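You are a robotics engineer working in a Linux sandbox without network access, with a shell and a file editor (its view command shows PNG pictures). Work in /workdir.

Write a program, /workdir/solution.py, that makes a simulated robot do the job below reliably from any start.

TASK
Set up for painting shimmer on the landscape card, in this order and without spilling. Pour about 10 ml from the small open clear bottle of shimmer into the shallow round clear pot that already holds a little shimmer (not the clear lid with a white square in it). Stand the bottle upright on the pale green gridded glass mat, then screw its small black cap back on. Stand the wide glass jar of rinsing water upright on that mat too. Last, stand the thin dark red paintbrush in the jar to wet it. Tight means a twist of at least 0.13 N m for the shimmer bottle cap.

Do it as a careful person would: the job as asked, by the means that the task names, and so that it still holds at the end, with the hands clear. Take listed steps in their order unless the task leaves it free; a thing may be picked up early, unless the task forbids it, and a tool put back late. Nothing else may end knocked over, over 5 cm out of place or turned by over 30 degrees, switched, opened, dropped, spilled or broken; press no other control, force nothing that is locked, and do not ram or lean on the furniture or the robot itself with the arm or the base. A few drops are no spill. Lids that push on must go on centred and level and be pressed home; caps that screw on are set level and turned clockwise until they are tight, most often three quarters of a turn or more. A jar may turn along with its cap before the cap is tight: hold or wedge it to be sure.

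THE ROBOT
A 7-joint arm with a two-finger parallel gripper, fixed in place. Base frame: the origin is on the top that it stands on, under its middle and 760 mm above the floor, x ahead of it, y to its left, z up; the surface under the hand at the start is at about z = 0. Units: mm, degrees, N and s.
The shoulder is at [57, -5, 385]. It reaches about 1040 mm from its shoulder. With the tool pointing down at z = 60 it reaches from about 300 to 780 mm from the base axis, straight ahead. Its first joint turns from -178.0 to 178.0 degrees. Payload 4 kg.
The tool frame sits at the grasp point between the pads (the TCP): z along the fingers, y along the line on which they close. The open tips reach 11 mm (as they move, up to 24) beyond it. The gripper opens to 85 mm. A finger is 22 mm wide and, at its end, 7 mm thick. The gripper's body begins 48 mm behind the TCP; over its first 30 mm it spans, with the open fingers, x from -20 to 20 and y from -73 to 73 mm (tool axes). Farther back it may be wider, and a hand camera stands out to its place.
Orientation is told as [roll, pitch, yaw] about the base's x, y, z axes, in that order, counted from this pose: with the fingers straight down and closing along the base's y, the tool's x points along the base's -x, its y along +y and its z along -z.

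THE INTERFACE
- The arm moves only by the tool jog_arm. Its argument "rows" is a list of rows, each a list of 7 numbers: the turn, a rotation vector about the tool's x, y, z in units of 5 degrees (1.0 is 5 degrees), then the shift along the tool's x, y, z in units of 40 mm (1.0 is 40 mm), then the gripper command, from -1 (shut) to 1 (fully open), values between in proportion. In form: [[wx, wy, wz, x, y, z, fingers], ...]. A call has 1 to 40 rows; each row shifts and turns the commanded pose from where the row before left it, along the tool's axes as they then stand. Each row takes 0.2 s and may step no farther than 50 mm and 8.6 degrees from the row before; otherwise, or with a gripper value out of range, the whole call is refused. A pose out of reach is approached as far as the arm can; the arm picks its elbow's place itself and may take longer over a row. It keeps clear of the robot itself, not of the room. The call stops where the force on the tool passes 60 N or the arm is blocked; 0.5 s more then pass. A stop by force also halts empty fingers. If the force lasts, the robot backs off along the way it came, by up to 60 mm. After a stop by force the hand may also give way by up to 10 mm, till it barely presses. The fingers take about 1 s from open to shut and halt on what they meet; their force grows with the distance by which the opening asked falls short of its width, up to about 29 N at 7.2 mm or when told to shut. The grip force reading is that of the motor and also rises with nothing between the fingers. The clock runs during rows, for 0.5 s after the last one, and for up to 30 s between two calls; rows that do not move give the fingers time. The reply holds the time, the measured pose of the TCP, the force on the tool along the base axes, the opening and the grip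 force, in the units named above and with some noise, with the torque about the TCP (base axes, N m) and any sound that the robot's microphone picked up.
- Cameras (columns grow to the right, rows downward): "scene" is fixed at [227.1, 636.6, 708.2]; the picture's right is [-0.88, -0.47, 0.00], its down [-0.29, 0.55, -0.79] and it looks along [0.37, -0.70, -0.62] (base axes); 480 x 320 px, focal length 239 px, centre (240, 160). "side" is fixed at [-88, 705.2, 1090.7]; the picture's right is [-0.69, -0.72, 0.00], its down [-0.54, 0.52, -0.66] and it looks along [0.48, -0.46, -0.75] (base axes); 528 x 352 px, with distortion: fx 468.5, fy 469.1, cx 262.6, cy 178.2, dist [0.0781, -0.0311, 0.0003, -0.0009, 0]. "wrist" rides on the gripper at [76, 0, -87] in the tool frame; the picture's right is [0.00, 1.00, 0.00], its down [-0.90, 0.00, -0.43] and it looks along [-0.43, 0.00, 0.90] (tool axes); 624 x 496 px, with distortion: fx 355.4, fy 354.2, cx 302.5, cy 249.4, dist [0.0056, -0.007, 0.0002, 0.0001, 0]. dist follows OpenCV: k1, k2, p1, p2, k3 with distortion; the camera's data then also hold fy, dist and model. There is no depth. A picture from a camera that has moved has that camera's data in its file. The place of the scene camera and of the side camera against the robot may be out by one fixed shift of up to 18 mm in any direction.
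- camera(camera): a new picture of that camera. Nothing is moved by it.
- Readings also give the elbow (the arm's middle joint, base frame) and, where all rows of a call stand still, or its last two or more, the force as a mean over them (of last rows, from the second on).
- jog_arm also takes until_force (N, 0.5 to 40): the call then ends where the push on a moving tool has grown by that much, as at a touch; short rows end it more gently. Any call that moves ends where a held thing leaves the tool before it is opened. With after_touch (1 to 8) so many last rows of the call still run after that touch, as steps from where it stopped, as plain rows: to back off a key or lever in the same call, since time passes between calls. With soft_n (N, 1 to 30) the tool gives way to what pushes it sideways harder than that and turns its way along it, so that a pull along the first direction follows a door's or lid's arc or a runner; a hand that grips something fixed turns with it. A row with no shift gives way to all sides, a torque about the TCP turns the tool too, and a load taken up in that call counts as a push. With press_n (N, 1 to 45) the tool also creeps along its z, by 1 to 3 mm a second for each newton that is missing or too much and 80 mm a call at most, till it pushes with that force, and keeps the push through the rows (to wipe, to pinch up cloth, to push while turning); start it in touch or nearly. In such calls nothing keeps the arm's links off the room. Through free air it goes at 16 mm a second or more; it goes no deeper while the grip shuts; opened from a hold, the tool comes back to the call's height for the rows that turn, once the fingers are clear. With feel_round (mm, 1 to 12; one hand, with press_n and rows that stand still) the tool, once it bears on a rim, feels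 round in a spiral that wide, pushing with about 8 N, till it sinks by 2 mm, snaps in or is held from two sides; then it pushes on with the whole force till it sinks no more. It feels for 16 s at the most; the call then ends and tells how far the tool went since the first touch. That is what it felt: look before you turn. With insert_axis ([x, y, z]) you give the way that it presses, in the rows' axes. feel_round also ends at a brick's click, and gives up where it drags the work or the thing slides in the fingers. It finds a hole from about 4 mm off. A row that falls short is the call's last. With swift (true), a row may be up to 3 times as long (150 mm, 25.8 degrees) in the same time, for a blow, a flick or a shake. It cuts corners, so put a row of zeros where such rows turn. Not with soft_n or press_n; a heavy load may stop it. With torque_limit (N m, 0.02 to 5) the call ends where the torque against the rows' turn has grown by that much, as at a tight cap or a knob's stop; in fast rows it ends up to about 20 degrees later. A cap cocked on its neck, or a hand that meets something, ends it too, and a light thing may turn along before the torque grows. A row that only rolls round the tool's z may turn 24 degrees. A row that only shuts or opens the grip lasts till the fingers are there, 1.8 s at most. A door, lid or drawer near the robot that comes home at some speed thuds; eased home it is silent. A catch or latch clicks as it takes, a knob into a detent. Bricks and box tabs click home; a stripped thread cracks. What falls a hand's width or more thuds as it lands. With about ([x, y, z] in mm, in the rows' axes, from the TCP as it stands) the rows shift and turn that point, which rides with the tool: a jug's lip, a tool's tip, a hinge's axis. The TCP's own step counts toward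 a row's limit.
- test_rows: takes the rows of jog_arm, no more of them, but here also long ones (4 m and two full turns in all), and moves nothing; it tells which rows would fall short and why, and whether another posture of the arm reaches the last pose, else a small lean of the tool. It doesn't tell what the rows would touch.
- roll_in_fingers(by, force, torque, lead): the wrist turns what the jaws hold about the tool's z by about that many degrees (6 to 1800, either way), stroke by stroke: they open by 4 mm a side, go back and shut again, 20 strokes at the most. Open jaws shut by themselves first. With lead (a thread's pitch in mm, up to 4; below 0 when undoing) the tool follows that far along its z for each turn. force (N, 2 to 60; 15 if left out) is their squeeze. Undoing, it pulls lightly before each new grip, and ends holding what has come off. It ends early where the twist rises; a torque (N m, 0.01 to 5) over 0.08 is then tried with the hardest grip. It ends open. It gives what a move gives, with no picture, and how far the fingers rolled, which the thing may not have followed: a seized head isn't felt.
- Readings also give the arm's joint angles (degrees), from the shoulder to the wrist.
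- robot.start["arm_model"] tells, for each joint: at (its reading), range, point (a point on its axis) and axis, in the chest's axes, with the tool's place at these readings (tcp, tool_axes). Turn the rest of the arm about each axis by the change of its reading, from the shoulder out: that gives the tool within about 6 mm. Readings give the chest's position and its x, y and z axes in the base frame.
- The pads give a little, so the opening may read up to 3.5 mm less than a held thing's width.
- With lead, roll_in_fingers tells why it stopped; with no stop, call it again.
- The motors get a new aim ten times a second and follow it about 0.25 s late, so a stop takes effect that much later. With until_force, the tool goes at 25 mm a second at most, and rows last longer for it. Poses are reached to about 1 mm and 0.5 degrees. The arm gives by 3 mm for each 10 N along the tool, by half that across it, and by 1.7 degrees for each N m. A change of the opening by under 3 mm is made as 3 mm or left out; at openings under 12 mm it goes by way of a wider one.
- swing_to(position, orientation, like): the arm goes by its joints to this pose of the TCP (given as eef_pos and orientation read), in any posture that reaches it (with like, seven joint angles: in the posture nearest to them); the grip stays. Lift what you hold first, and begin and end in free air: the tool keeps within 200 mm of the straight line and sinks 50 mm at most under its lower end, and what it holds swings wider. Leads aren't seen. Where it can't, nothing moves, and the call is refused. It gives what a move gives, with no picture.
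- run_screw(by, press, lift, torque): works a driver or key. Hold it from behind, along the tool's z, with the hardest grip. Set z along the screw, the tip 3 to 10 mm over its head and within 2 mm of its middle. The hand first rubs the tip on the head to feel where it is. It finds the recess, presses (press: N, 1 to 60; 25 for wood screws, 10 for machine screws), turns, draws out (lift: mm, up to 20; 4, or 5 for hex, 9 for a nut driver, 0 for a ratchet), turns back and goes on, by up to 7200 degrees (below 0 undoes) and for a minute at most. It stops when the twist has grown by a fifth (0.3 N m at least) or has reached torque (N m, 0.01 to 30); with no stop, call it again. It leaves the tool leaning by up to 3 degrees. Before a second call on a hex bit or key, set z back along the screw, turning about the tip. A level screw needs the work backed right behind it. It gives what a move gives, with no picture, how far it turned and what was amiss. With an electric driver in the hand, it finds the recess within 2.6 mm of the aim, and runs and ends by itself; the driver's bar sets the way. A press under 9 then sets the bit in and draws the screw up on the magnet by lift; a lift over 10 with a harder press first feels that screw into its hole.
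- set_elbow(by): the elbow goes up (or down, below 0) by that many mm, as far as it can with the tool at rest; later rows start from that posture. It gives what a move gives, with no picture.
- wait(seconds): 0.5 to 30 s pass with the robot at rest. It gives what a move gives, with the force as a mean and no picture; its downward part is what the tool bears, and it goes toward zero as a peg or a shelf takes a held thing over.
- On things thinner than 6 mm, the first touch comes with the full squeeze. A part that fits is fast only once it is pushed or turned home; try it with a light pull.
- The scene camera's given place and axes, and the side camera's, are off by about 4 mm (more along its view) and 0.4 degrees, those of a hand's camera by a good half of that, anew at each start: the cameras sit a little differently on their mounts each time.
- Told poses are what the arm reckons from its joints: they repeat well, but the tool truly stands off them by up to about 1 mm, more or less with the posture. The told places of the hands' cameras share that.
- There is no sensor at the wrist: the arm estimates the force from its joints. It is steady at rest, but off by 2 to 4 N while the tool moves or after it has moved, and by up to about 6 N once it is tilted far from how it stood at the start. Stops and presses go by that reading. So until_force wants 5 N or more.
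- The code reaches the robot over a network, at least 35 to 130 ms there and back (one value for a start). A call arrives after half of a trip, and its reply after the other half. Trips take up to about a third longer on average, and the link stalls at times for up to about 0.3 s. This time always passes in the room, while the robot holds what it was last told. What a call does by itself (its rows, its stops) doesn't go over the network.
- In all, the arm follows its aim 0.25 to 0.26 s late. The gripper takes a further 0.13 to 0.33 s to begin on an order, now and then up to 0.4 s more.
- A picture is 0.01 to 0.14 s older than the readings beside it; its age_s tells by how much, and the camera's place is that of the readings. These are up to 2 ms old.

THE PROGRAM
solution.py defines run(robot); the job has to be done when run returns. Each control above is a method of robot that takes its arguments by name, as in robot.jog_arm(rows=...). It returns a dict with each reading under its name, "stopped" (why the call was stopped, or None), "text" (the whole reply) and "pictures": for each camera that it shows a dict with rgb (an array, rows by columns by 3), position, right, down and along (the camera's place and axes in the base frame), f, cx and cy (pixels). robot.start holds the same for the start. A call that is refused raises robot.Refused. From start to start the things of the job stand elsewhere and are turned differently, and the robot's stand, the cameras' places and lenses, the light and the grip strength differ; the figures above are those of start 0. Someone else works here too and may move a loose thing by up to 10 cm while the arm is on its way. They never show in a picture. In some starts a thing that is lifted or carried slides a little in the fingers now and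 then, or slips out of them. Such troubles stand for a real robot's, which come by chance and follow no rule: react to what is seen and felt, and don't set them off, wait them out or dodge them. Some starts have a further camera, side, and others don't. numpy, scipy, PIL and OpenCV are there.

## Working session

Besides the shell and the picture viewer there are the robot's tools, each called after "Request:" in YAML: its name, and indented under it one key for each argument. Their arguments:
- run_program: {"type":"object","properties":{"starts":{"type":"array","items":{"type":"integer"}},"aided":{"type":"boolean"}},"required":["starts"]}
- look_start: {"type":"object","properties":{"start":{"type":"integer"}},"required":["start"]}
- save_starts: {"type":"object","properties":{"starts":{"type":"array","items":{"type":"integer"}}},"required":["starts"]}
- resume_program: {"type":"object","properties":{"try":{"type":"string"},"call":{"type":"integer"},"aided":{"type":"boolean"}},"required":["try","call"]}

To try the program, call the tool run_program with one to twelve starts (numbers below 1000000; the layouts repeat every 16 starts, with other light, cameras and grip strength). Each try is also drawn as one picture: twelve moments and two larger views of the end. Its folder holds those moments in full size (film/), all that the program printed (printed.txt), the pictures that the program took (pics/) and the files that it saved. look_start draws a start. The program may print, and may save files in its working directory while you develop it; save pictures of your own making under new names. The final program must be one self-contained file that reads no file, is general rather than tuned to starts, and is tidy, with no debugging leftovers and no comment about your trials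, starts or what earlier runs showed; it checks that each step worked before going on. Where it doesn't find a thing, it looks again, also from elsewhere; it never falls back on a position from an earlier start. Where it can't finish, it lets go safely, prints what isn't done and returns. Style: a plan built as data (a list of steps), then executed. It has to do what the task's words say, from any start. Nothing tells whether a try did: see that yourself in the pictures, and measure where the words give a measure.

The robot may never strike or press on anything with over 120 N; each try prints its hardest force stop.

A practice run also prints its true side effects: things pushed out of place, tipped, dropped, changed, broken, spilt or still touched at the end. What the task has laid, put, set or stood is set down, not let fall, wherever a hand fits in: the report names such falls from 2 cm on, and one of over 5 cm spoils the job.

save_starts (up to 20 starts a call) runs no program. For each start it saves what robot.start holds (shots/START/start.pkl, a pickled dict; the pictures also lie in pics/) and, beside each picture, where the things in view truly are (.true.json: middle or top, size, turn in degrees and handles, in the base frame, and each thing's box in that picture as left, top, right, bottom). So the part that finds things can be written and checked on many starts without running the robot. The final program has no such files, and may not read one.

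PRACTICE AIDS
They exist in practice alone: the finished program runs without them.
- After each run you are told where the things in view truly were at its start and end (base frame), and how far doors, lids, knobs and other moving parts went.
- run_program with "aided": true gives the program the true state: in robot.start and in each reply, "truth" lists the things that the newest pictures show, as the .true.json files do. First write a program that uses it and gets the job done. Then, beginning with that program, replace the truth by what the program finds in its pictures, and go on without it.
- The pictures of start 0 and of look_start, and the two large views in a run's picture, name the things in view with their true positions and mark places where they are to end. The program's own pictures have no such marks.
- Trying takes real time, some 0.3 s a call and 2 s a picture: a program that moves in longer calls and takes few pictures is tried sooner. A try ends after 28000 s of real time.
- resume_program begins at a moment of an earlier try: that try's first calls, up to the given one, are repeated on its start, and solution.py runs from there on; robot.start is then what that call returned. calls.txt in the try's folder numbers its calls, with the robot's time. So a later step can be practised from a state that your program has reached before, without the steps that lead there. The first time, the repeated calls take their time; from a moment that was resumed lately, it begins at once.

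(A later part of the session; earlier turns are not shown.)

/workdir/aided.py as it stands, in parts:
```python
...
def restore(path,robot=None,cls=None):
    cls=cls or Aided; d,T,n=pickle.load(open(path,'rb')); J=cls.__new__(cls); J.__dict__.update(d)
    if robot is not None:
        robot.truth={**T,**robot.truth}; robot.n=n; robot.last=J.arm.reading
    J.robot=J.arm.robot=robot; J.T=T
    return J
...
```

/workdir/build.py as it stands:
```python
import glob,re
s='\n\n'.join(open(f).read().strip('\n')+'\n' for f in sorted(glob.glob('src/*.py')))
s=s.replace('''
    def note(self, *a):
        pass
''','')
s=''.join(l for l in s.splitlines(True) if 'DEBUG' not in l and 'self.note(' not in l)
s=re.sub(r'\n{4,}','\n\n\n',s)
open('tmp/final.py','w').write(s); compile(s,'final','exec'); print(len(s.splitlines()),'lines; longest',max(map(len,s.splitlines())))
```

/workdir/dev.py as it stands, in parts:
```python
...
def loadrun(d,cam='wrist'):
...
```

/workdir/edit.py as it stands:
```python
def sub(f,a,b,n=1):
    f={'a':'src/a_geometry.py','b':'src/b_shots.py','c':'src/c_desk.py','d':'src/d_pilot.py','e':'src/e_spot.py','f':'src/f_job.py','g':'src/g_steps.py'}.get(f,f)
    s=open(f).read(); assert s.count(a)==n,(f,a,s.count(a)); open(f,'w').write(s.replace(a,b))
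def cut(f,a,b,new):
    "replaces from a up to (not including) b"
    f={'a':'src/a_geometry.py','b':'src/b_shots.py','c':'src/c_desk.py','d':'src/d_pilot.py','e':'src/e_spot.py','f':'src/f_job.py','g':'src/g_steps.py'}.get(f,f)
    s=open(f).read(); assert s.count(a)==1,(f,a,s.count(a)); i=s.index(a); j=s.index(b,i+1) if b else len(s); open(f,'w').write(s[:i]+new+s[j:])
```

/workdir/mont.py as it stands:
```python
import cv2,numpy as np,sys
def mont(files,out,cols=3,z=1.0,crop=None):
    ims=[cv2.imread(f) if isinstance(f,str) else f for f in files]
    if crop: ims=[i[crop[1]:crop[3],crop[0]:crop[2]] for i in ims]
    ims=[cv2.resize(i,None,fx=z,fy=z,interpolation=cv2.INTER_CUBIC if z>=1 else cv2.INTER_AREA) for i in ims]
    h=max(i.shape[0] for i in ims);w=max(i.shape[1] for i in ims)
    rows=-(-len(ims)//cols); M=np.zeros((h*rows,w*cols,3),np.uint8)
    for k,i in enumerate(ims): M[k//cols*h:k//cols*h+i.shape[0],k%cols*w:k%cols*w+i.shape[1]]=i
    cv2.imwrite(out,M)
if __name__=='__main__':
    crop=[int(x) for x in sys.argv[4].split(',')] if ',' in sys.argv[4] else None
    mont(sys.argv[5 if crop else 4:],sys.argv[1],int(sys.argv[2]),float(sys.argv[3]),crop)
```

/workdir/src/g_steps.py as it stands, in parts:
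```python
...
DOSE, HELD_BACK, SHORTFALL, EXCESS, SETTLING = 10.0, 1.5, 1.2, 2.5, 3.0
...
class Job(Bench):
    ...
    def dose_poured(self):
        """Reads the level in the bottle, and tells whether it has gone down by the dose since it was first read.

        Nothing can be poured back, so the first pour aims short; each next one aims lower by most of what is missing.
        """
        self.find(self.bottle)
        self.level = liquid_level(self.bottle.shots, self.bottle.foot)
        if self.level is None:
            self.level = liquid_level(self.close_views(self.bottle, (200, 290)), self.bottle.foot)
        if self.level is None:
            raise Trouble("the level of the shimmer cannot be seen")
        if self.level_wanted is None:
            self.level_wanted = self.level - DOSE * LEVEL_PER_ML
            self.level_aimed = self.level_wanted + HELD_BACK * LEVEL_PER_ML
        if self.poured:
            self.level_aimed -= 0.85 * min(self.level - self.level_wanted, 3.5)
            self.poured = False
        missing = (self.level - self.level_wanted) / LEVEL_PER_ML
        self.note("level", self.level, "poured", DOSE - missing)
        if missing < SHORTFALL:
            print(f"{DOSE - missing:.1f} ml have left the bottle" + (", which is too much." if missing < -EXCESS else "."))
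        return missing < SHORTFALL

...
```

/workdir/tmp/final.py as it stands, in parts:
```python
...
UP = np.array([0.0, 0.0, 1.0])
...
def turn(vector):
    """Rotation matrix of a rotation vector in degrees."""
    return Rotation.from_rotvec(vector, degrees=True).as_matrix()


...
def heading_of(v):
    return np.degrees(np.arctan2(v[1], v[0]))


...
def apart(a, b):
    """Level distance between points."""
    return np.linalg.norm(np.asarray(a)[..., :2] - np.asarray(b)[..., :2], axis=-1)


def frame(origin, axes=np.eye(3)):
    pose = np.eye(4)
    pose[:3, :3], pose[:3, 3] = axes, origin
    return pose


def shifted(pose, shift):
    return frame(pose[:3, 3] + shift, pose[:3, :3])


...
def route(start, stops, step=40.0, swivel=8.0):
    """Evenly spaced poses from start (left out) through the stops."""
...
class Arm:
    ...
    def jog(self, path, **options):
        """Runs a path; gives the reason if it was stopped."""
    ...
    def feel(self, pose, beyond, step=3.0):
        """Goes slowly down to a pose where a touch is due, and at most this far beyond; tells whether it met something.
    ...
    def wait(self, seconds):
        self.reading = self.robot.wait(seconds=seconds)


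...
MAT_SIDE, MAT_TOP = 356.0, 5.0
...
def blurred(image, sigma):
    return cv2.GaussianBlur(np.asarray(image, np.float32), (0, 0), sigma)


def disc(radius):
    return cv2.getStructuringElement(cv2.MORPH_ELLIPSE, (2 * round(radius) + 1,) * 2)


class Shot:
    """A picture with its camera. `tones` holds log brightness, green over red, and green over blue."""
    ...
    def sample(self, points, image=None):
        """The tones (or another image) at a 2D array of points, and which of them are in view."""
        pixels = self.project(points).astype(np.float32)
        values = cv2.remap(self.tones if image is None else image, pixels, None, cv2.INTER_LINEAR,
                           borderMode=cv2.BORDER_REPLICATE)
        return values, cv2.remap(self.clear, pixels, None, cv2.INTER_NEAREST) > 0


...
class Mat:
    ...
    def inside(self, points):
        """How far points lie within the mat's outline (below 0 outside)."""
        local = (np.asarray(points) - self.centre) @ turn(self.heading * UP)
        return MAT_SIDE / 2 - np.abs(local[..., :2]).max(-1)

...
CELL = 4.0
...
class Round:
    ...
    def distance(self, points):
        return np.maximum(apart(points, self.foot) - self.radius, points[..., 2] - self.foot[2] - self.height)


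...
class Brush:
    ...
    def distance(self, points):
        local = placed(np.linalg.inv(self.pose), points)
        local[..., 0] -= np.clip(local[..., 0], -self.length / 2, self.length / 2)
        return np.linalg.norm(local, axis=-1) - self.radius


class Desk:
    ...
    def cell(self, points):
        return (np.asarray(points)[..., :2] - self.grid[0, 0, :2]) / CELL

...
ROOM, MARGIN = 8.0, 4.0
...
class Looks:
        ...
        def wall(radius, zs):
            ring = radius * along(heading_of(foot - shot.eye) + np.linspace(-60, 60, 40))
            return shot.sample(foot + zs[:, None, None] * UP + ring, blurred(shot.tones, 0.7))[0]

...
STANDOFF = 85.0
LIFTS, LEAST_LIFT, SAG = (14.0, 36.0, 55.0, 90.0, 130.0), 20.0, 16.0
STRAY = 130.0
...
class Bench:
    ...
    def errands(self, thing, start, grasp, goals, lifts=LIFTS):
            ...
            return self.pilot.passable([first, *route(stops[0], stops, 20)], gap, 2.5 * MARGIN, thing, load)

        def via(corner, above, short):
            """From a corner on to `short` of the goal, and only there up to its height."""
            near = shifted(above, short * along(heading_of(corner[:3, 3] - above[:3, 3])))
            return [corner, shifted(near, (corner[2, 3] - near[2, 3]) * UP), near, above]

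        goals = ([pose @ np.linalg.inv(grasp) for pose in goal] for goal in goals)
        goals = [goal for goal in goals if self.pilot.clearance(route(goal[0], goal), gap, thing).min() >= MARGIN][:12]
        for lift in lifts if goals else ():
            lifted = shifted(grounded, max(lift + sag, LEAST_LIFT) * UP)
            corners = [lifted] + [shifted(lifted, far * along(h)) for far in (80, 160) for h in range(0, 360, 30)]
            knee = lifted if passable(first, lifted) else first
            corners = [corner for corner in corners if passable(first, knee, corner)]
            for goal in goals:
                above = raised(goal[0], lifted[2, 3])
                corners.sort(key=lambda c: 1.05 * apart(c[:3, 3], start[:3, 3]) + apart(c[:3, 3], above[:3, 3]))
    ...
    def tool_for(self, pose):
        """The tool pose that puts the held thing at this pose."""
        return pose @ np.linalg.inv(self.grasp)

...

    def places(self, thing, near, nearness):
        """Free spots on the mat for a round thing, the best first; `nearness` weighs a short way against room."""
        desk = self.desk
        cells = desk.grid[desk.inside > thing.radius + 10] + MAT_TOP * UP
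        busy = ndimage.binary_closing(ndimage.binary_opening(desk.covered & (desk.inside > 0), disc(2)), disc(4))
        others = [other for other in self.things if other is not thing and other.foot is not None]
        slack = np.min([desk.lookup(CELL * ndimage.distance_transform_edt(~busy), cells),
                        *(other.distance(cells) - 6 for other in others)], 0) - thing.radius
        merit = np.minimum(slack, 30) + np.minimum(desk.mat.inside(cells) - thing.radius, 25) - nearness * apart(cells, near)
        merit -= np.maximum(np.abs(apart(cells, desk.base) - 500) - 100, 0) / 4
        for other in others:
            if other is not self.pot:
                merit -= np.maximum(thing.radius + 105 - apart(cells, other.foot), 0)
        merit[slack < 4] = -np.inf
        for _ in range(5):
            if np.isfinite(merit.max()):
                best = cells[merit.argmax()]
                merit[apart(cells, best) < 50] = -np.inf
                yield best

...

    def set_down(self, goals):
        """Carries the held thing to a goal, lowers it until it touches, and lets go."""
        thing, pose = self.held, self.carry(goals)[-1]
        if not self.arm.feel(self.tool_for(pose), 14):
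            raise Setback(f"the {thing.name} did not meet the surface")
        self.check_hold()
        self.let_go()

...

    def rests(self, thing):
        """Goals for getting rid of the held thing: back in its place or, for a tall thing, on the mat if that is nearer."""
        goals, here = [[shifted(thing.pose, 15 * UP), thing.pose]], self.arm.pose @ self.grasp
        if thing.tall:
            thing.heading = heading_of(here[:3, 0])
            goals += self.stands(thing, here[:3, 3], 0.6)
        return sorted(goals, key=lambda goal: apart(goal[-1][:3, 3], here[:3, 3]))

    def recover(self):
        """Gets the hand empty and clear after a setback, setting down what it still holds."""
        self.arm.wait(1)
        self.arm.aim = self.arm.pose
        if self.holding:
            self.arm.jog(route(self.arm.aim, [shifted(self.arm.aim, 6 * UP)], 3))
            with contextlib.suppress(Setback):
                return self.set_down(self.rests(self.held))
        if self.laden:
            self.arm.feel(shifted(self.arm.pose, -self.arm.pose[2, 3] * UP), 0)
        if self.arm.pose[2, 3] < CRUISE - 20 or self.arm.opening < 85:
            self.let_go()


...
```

View /workdir/tmp/m.png

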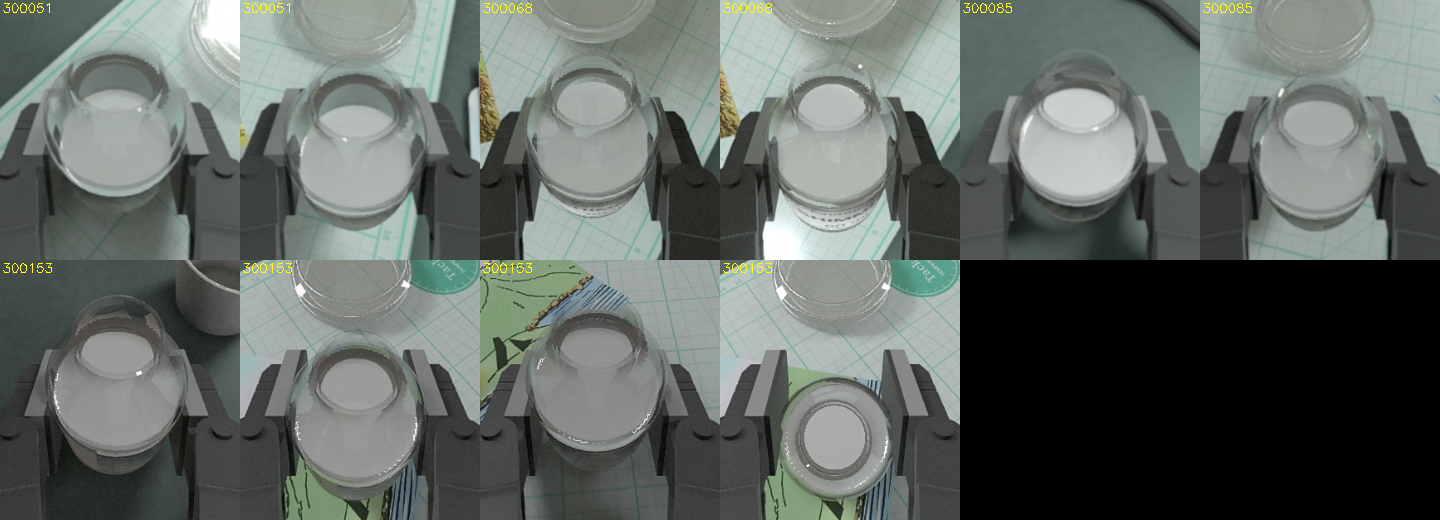

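```bash
cd /workdir && cat src/c_desk.py && sed -n 80,110p src/b_shots.py && cat aided.py | head -80; ls runs/054_start*/state* | head -3; ls -d runs/*/state_survey.pkl | sed 's/.*start//;s/\/.*//' | sort -nu | tr '\n' ' '
```

```text
# ---------------------------------------------------------------- the desk and what stands on it

CELL = 4.0
LOW, TALLEST = 24.0, 112.0
STAND = np.array([[-115.0, -150.0, 0.0], [125.0, 220.0, 105.0]])


@dataclass(eq=False)
class Round:
    """An upright round thing. `foot` is the middle of its base; `taper` lists (height, radius) pairs.

    `shots` holds close pictures of it for as long as it has not been touched since.
    """
    name: str
    radius: float
    height: float
    looks: "Looks" = None
    taper: tuple = ()
    foot: np.ndarray = None
    heading: float = 0.0
    shots: list = None

    @property
    def pose(self):
        return frame(self.foot, turn(self.heading * UP))

    @property
    def tall(self):
        return 50 < self.height

    def radius_at(self, z):
        return np.interp(z, *zip((0, self.radius), *self.taper))

    def shell(self, margin=0.0):
        """Points on its surface, in its own frame."""
        ring, heights = along(np.arange(0, 360, 15.0)), np.linspace(0, self.height + margin, 15)
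        return np.concatenate([(self.radius_at(z) + margin) * ring + z * UP for z in heights])

    def distance(self, points):
        return np.maximum(apart(points, self.foot) - self.radius, points[..., 2] - self.foot[2] - self.height)


@dataclass(eq=False)
class Brush:
    """`foot` is its middle as it lies, and `heading` leads from the bristles to the end of the handle."""
    name: str
    radius: float
    length: float
    foot: np.ndarray = None
    heading: float = 0.0
    shots: list = None
    tall = False

    @property
    def pose(self):
        return frame(self.foot + self.radius * UP, turn(self.heading * UP))

    def shell(self, margin=0.0):
        line = np.linspace(-1, 1, 19)[:, None] * [self.length / 2 + margin, 0, 0]
        return np.concatenate([line + [0, side * (self.radius + margin), 0] for side in (-1, 1)])

    def distance(self, points):
        local = placed(np.linalg.inv(self.pose), points)
        local[..., 0] -= np.clip(local[..., 0], -self.length / 2, self.length / 2)
        return np.linalg.norm(local, axis=-1) - self.radius


class Desk:
    """The heights of what stands on the desk, and the desk's outline, beyond which there may be a wall."""

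    def __init__(self, shots, mat, base):
        self.mat, self.base = mat, base
        self.grid = lattice(mat.centre, 680, CELL)
        self.inside = mat.inside(self.grid)
        views = [shot.sample(self.grid) for shot in shots]
        self.mat_tone, self.desk_tone = (np.median(np.concatenate([tones[seen & where] for tones, seen in views]), 0)
                                         for where in (self.inside > 15, np.abs(self.inside + 80) < 60))
        self.views = []
        self.bare, self.seen = np.zeros((2, *self.inside.shape), bool)
        self.depth = self.covered = self.heights = self.air = None

    def cell(self, points):
        return (np.asarray(points)[..., :2] - self.grid[0, 0, :2]) / CELL

    def index(self, points):
        """The rows and columns of the cells under these points."""
        return tuple(np.moveaxis(np.clip(np.rint(self.cell(points)).astype(int), 0, len(self.grid) - 1), -1, 0)[::-1])

    def lookup(self, layer, points):
        return layer[self.index(points)]

    def add(self, shot, things):
        """Notes where a picture shows the bare desk or mat, and what the things of the job hide in it."""
        tones, seen = shot.sample(self.grid, blurred(shot.tones, 1.5))
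        from_desk, from_mat = tones - self.desk_tone, tones - self.mat_tone
        desk = (np.abs(from_desk[..., 1]) < 0.06) & (np.abs(from_desk[..., 2]) < 0.07)
        mat = (from_mat[..., 1] > -0.04) & (np.abs(from_mat[..., 2]) < 0.06)
        bare = ndimage.binary_opening(np.where(self.inside > -12, mat, desk) & seen, disc(1))
        explained = np.zeros(bare.shape, np.uint8)
        for thing in things:
            shell = placed(thing.pose, thing.shell(5))
            shadow = shot.eye + (shell - shot.eye) * shot.eye[2] / (shot.eye[2] - shell[:, 2:])
            cv2.fillConvexPoly(explained, cv2.convexHull(np.rint(self.cell(shadow)).astype(np.int32)), 1)
        self.views.append((shot.eye, bare, seen & ~bare & (explained == 0)))
        self.bare |= bare
        self.seen |= seen

    def carve(self, things):
        """Maps the space that no picture sees through. Where it hides no bare ground, it counts as low."""
        parts, _ = ndimage.label(ndimage.binary_opening(self.bare, disc(2)) | (self.inside > -20))
        reach = (parts == parts[self.inside > 0][0]) | (apart(self.grid, self.base) < 400)
        for thing in things:
            reach |= thing.distance(self.grid) < 10
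        top = cv2.fillConvexPoly(np.zeros(reach.shape, np.uint8), cv2.convexHull(np.argwhere(reach.T).astype(np.int32)), 1)
        self.depth = CELL * (ndimage.distance_transform_edt(top) - ndimage.distance_transform_edt(top == 0))
        self.covered = ~self.bare & (self.depth > 0) & (np.any([hidden for *_, hidden in self.views], 0) | ~self.seen)
        fringe = ndimage.binary_dilation(self.covered, disc(1))
        kinds = [(bare + 2 * ndimage.binary_erosion(hidden & ~fringe, disc(1))).astype(np.uint8)
                 for _, bare, hidden in self.views]
        levels = np.arange(0.0, TALLEST + 40, CELL)
        heights, standing = np.zeros(top.shape), self.covered.copy()
        for z in levels[levels <= TALLEST]:
            behind = []
            for (eye, _, _), kind in zip(self.views, kinds):
                scale, (x, y) = eye[2] / (eye[2] - z), self.cell(eye)
                stretch = np.array([[scale, 0, x * (1 - scale)], [0, scale, y * (1 - scale)]])
                behind.append(cv2.warpAffine(kind, stretch, kind.shape, flags=cv2.INTER_NEAREST | cv2.WARP_INVERSE_MAP))
            behind = np.array(behind)
            standing &= ~(behind == 1).any(0)
            heights[standing & ((behind == 2).any(0) | ((z <= LOW) & (self.inside < -12)))] = z
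        self.heights = ndimage.grey_opening(heights, 2)
        self.air = CELL * ndimage.distance_transform_edt(self.heights[..., None] < np.maximum(levels, 1)) - CELL / 2

    def clearance(self, points, things):
        """How near each row of points comes to the wall, the robot's stand, the clutter and the things."""
        z = points[..., 2]
        gaps = np.min([self.lookup(self.depth, points) - 4 - np.maximum(z - 60, 0) / 4,
                       np.maximum(STAND[0] - points, points - STAND[1]).max(-1), apart(points, self.base) - 110], 0)
        low = z < TALLEST + 36
        air = self.air[(*self.index(points[low]), np.maximum(z[low] / CELL, 0).astype(int))]
        gaps[low] = np.min([gaps[low], air, *(thing.distance(points[low]) for thing in things)], 0)
        return np.minimum(gaps.min(-1), 40.0)
    def inside(self, points):
        """How far points lie within the mat's outline (below 0 outside)."""
        local = (np.asarray(points) - self.centre) @ turn(self.heading * UP)
        return MAT_SIDE / 2 - np.abs(local[..., :2]).max(-1)

    def floor(self, point):
        """Height of the surface under a point."""
        return MAT_TOP if self.inside(point) > 0 else 0.0


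def find_mat(shots, around, reach):
    """The pale square on the dark desk, or None."""
    cell = 5.0
    grid = lattice(around, reach, cell, MAT_TOP)
    slopes, count = np.zeros(grid.shape[:2] + (2,), np.float32), np.zeros(grid.shape[:2], np.float32)
    for shot in shots:
        tones, seen = shot.sample(grid)
        seen = cv2.erode(seen.astype(np.uint8), disc(3))
        slope = np.dstack(np.gradient(blurred(tones[..., 0], 2.0))[::-1])
        slopes += seen[..., None] * slope / (np.linalg.norm(slope, axis=2, keepdims=True) + 0.06)
        count += seen
    slopes /= np.maximum(count, 1)[..., None]
    half = int(0.72 * MAT_SIDE / cell)
    run = np.linspace(-0.45, 0.45, 64)[:, None] * MAT_SIDE
    best, found = 0.25, None
    for heading in np.arange(0.0, 90.0, 2.0):
        kernel = np.zeros((2 * half + 1, 2 * half + 1, 2), np.float32)
        for side in heading + np.arange(0, 360, 90):
            edge = np.rint((along(side) * MAT_SIDE / 2 + run * along(side + 90)) / cell).astype(int) + half
            np.add.at(kernel, (edge[:, 1], edge[:, 0]), -along(side)[:2] / (4 * len(run)))
        score = sum(cv2.filter2D(slopes[..., k], -1, kernel[..., k], borderType=cv2.BORDER_CONSTANT) for k in (0, 1))
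"development harness: the real program, with logging; truth (if given) is only printed"
from dev import *
import traceback
NAMES={'shimmer bottle':'shimmer bottle','cap':'shimmer bottle cap','shimmer pot':'clear shimmer pot','rinsing jar':'rinsing jar','red paintbrush':'fine red paintbrush'}
class Aided(Job):
    tag='s'
    def shoot(self):
        self.robot.tag=self.tag+':'+sys._getframe(1).f_code.co_name.replace('<listcomp>','view'); shot=super().shoot()
        t=self.held and self.robot.now.get(NAMES[self.held.name])
        if t:
            P=self.arm.pose@self.grasp
            c=placed(P,[0,0,getattr(self.held,'height',0)/2]); print('  HELD',self.held.name,((t['centre']-c)@self.arm.pose[:3,:3]).round(1),t['tilt'],round(np.degrees(np.arccos(min(1,P[2,2]))),1))
        b,c=self.robot.now.get('shimmer bottle'),self.robot.now.get('shimmer bottle cap')
        if b and c and self.tag in('screw_cap',): print('  YAW',b['yaw'],(b['yaw']-c['yaw'])%360)
        return shot
    def note(self,*a): print('  NOTE',*[round(float(x),2) if isinstance(x,float) else x for x in a])
    def find(self,thing):
        old=self.tag; self.tag=old+'/'+thing.name.split()[-1]
        try: return super().find(thing)
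        finally: self.tag=old
    def spot(self,thing,shots,around,reach):
        DEBUG.clear(); ok=super().spot(thing,shots,around,reach); t=self.robot.truth.get(NAMES[thing.name])
        sc=sorted([round(float(d[0]*d[1]),2) for d in DEBUG],reverse=True)[:2] if isinstance(thing,Round) else ''
        print('  SPOT',thing.name.split()[-1],reach,'ok' if ok else 'MISS',sc,(thing.foot-t['centre'])[:2].round(1) if t and thing.foot is not None else '')
        return ok
    def plan_grip(self,thing,*a):
        t0=time.time(); r=super().plan_grip(thing,*a); print('  PLAN',thing.name,round(time.time()-t0),'s'); return r
    def recover(self):
        traceback.print_exc(file=open('trace.txt','a')); dump(self,f'state_setback{self.robot.n}.pkl'); return super().recover()
def dump(J,name):
    r=J.robot; J.robot=J.arm.robot=None
    try: pickle.dump((J.__dict__,r.truth,r.n),open(name,'wb'))
    finally: J.robot=J.arm.robot=r
def restore(path,robot=None,cls=None):
    cls=cls or Aided; d,T,n=pickle.load(open(path,'rb')); J=cls.__new__(cls); J.__dict__.update(d)
    if robot is not None:
        robot.truth={**T,**robot.truth}; robot.n=n; robot.last=J.arm.reading
    J.robot=J.arm.robot=robot; J.T=T
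    return J
class Tee:
    def __init__(s,f): s.f=f; s.keep=[]
    def write(s,x):
        s.f.write(x)
        if x.startswith('Setback'): s.keep.append(x[:110])
    def flush(s): pass
def go(robot,cls=Aided,only=None):
    r=Spy(robot); out=sys.stdout; sys.stdout=tee=Tee(open('log.txt','w',buffering=1)); log=tee.keep
    J=cls(r)
    for label,step,done in PLAN[:only]:
        J.tag={'survey':'s'}.get(step.__name__,step.__name__); t0=time.time()
        try: perform(J,step,done)
        except Exception as e:
            traceback.print_exc(file=open('trace.txt','a')); log.append(f'FAILED {label} #{r.n} {e!r}'); dump(J,'state_failed.pkl'); break
        log.append(f'{step.__name__} #{r.n} {time.time()-t0:.0f}s'); dump(J,f'state_{step.__name__}.pkl')
    print('; '.join(log)); sys.stdout=out; print('; '.join(log))
runs/054_start11010/state_pour.pkl
runs/054_start11010/state_survey.pkl
runs/054_start112/state_pour.pkl
0 1 2 3 4 5 6 7 8 9 10 11 12 13 14 15 112 116 117 120 123 124 1600 2012 2401 3202 4803 5039 6404 7008 8005 11010 15012 16006 19014 32007 48008 64009 80010 160011 200102 200119 200170 
```

```bash
cd /workdir && cat > t_aside.py <<'E'
from aided import *
from mont import mont
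ims=[]
for s in range(16):
    f=sorted(glob.glob(f'runs/*_start{s}/state_survey.pkl'))[-1]; d=os.path.dirname(f); J=restore(f); D=J.desk
    shots=[]
    for x in loadrun(d):
        if x['tag'].startswith('s:'):
            sh=Shot(x['pic'],x['pose'],85); sh.camera=sh.told@J.mount; shots.append(sh)
    room=np.zeros(D.inside.shape); col=np.zeros((*room.shape,3)); cnt=np.zeros(room.shape)
    for sh in shots:
        tones,seen=sh.sample(D.grid,blurred(sh.tones,1.5)); fd=tones-D.desk_tone
        desk=(np.abs(fd[...,1])<0.06)&(np.abs(fd[...,2])<0.07)
        even=np.abs(tones[...,0]-blurred(tones[...,0],1.5))<float(sys.argv[1])
        room=np.maximum(room,CELL*ndimage.distance_transform_edt(desk&seen&even&(D.inside<0)))
        col+=sh.sample(D.grid,sh.rgb)[0]*seen[...,None]; cnt+=seen
    im=(255*(col/np.maximum(cnt,1)[...,None]/255)**.6).astype(np.uint8)[...,::-1].copy()
    im=cv2.resize(im,None,fx=2,fy=2); ok=cv2.resize((room>18.5+10).astype(np.uint8),None,fx=2,fy=2,interpolation=0)
    cv2.drawContours(im,cv2.findContours(ok,cv2.RETR_LIST,1)[0],-1,(0,255,0),1)
    c=lambda p:tuple(int(v) for v in 2*D.cell(p))
    cv2.circle(im,c(J.pot.foot),16,(0,0,255),2); cv2.circle(im,c(D.base),50,(255,0,0),2)
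    merit=np.minimum(room-18.5,30)-0.15*apart(D.grid,J.pot.foot)-np.maximum(np.abs(apart(D.grid,D.base)-500)-100,0)/4
    for o in J.things:
        if o is not J.pot and o is not J.bottle and o.foot is not None: merit-=np.maximum(18.5+105-apart(D.grid,o.foot),0)
    merit[room<28.5]=-1e9
    b=D.grid.reshape(-1,3)[merit.argmax()]; cv2.circle(im,c(b),9,(0,255,255),2)
    print(s,len(shots),round(float(apart(b,J.pot.foot))),round(float(apart(b,D.base))),round(room.ravel()[merit.argmax()]),end=' | ')
    ims.append(cv2.resize(im[90:-90,90:-90][::-1],(380,380),interpolation=cv2.INTER_AREA))
mont(ims,'tmp/m.png',4)
E
python t_aside.py 0.06
```

```text
0 10 130 538 48 | 1 10 286 534 51 | 2 10 89 580 48 | 3 10 234 631 49 | 4 10 208 584 48 | 5 10 158 370 47 | 6 10 204 579 48 | 7 10 128 581 49 | 8 10 214 620 48 | 9 10 158 558 49 | 10 10 165 505 49 | 11 10 273 620 48 | 12 10 307 535 49 | 13 10 162 569 48 | 14 10 134 681 48 | 15 10 165 396 48 | 
```

View /workdir/tmp/m.png

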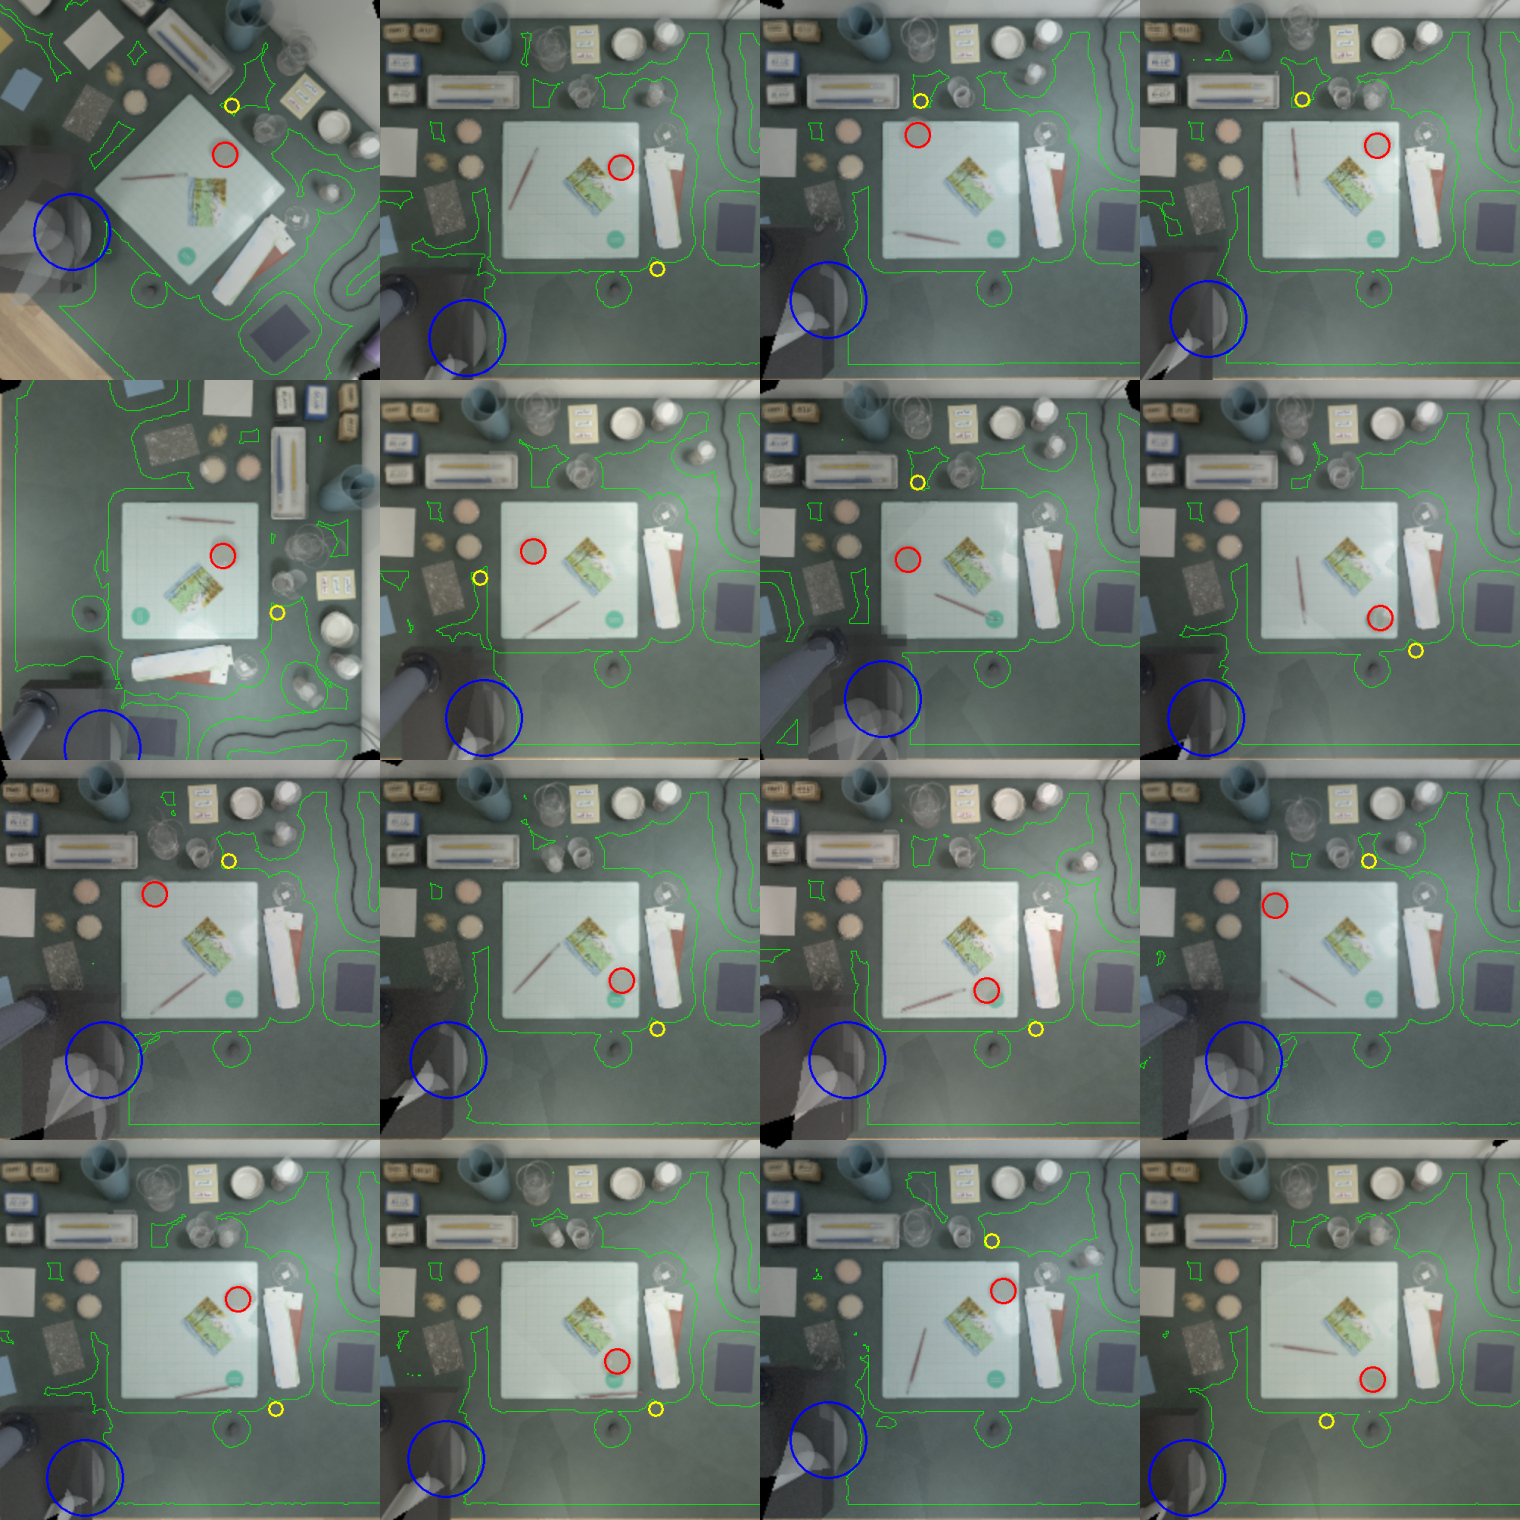

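```bash
cd /workdir && python - <<'E'
from edit import *
sub('c','''    `shots` holds close pictures of it for as long as it has not been touched since.
''','''    `shots` holds close pictures of it for as long as it has not been touched since. It is `early` while a step
    that comes before standing it on the mat is still far from done.
''')
sub('c','''    shots: list = None

    @property
    def pose(self):
        return frame(self.foot, turn(self.heading * UP))
''','''    shots: list = None
    early: bool = False

    @property
    def pose(self):
        return frame(self.foot, turn(self.heading * UP))
''')
sub('c','''    """The heights of what stands on the desk, and the desk's outline, beyond which there may be a wall."""
''','''    """The heights of what stands on the desk, and the desk's outline, beyond which there may be a wall.

    `inside` tells how far each cell lies within the mat, and `plain` how far within a patch of bare desk.
    """
''')
sub('c','''        self.views = []
''','''        self.views, self.plain = [], np.zeros(self.inside.shape)
''')
sub('c','''        self.bare |= bare
        self.seen |= seen
''','''        self.bare |= bare
        self.seen |= seen
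        even = np.abs(tones[..., 0] - blurred(tones[..., 0], 1.5)) < 0.06
        self.plain = np.maximum(self.plain, CELL * ndimage.distance_transform_edt(desk & seen & even & (self.inside < 0)))
''')
cut('f','    def places(self','    def set_down(','''    def places(self, thing, within, near, nearness):
        """Free spots for a round thing within an area, the best first; `nearness` weighs a short way against room."""
        desk, fits = self.desk, within > thing.radius + 10
        cells = desk.grid[fits] + MAT_TOP * (desk.inside[fits, None] > 0) * UP
        busy = ndimage.binary_closing(ndimage.binary_opening(desk.covered & (desk.inside > 0), disc(2)), disc(4))
        others = [other for other in self.things if other is not thing and other.foot is not None]
        slack = np.min([CELL * ndimage.distance_transform_edt(~busy)[fits],
                        *(other.distance(cells) - 6 for other in others)], 0) - thing.radius
        merit = np.minimum(slack, 30) + np.minimum(within[fits] - thing.radius, 25) - nearness * apart(cells, near)
        merit -= np.maximum(np.abs(apart(cells, desk.base) - 500) - 100, 0) / 4
        for other in others:
            if other is not self.pot:
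                merit -= np.maximum(thing.radius + 105 - apart(cells, other.foot), 0)
        merit[slack < 4] = -np.inf
        while np.isfinite(merit).any():
            best = cells[merit.argmax()]
            merit[apart(cells, best) < 50] = -np.inf
            yield best

    def stands(self, thing, near, nearness=0.04):
        """Goals that stand a thing on the mat, turning it as little as will do. If it is early, the desk comes first."""
        aside = itertools.islice(self.places(thing, self.desk.plain, near, nearness + 0.1), 3 * thing.early)
        for place in (*aside, *itertools.islice(self.places(thing, self.desk.inside, near, nearness), 5)):
            for swing in (0, 40, -40, 90, -90):
                pose = frame(place, turn((thing.heading + swing) * UP))
                yield [shifted(pose, 15 * UP), pose]

''')
sub('f','>= MARGIN][:12]','>= MARGIN][:20]')
sub('f','self.arm.feel(self.tool_for(pose), 14)','self.arm.feel(self.tool_for(pose), 14 + DROOP)')
sub('f','LIFTS, LEAST_LIFT, SAG = (14.0, 36.0, 55.0, 90.0, 130.0), 20.0, 16.0','LIFTS, LEAST_LIFT, SAG, DROOP = (14.0, 36.0, 55.0, 90.0, 130.0), 20.0, 16.0, 10.0')
cut('f','    def rests(self','        if self.laden:\n            self.arm.feel','''    def rests(self, thing):
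        """Goals for getting rid of the held thing: back in its place or, for a tall thing, in any nearer one."""
        goals, here = [[shifted(thing.pose, 15 * UP), thing.pose]], self.arm.pose @ self.grasp
        if thing.tall:
            thing.heading = heading_of(here[:3, 0])
            goals += self.stands(thing, here[:3, 3], 0.6)
        return sorted(goals, key=lambda goal: (thing.early and goal[-1][2, 3] > 0, apart(goal[-1][:3, 3], here[:3, 3])))

    def recover(self):
        """Gets the hand empty and clear after a setback, setting down what it still holds.

        A tall thing may have slid right down to the surface, so it is carried higher than before.
        """
        self.arm.wait(1)
        self.arm.aim = self.arm.pose
        if self.holding:
            self.arm.jog(route(self.arm.aim, [shifted(self.arm.aim, 6 * UP)], 3))
            self.grasp = self.grasp @ frame(-DROOP * self.held.tall * UP)
            with contextlib.suppress(Setback):
                return self.set_down(self.rests(self.held))
''')
sub('c','''    tall = False
''','''    tall = early = False
''')
sub('g','''        self.note("level", self.level, "poured", DOSE - missing)
''','''        self.bottle.early = missing > DOSE / 3
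        self.note("level", self.level, "poured", DOSE - missing)
''')
E
cat tmp/stub.py; python build.py; grep -n "errands" src/*.py
```

```text
import sys
sys.path.insert(0,'/workdir')
from aided import *
def run(robot): go(robot)
1737 lines; longest 126
src/f_job.py:164:    def errands(self, thing, start, grasp, goals, lifts=LIFTS):
src/f_job.py:207:                errands = itertools.islice(self.errands(thing, hand, np.linalg.inv(grip), goals(), lifts), 12)
src/f_job.py:208:                paths = [np.concatenate([approach[3::3], route(hand, way + goal)]) for way, goal in errands]
src/f_job.py:259:        for count, (way, goal) in enumerate(self.errands(self.held, start, self.grasp, goals)):
```

```bash
cd /workdir && cp tmp/stub.py solution.py
```

```text
(no output)
```

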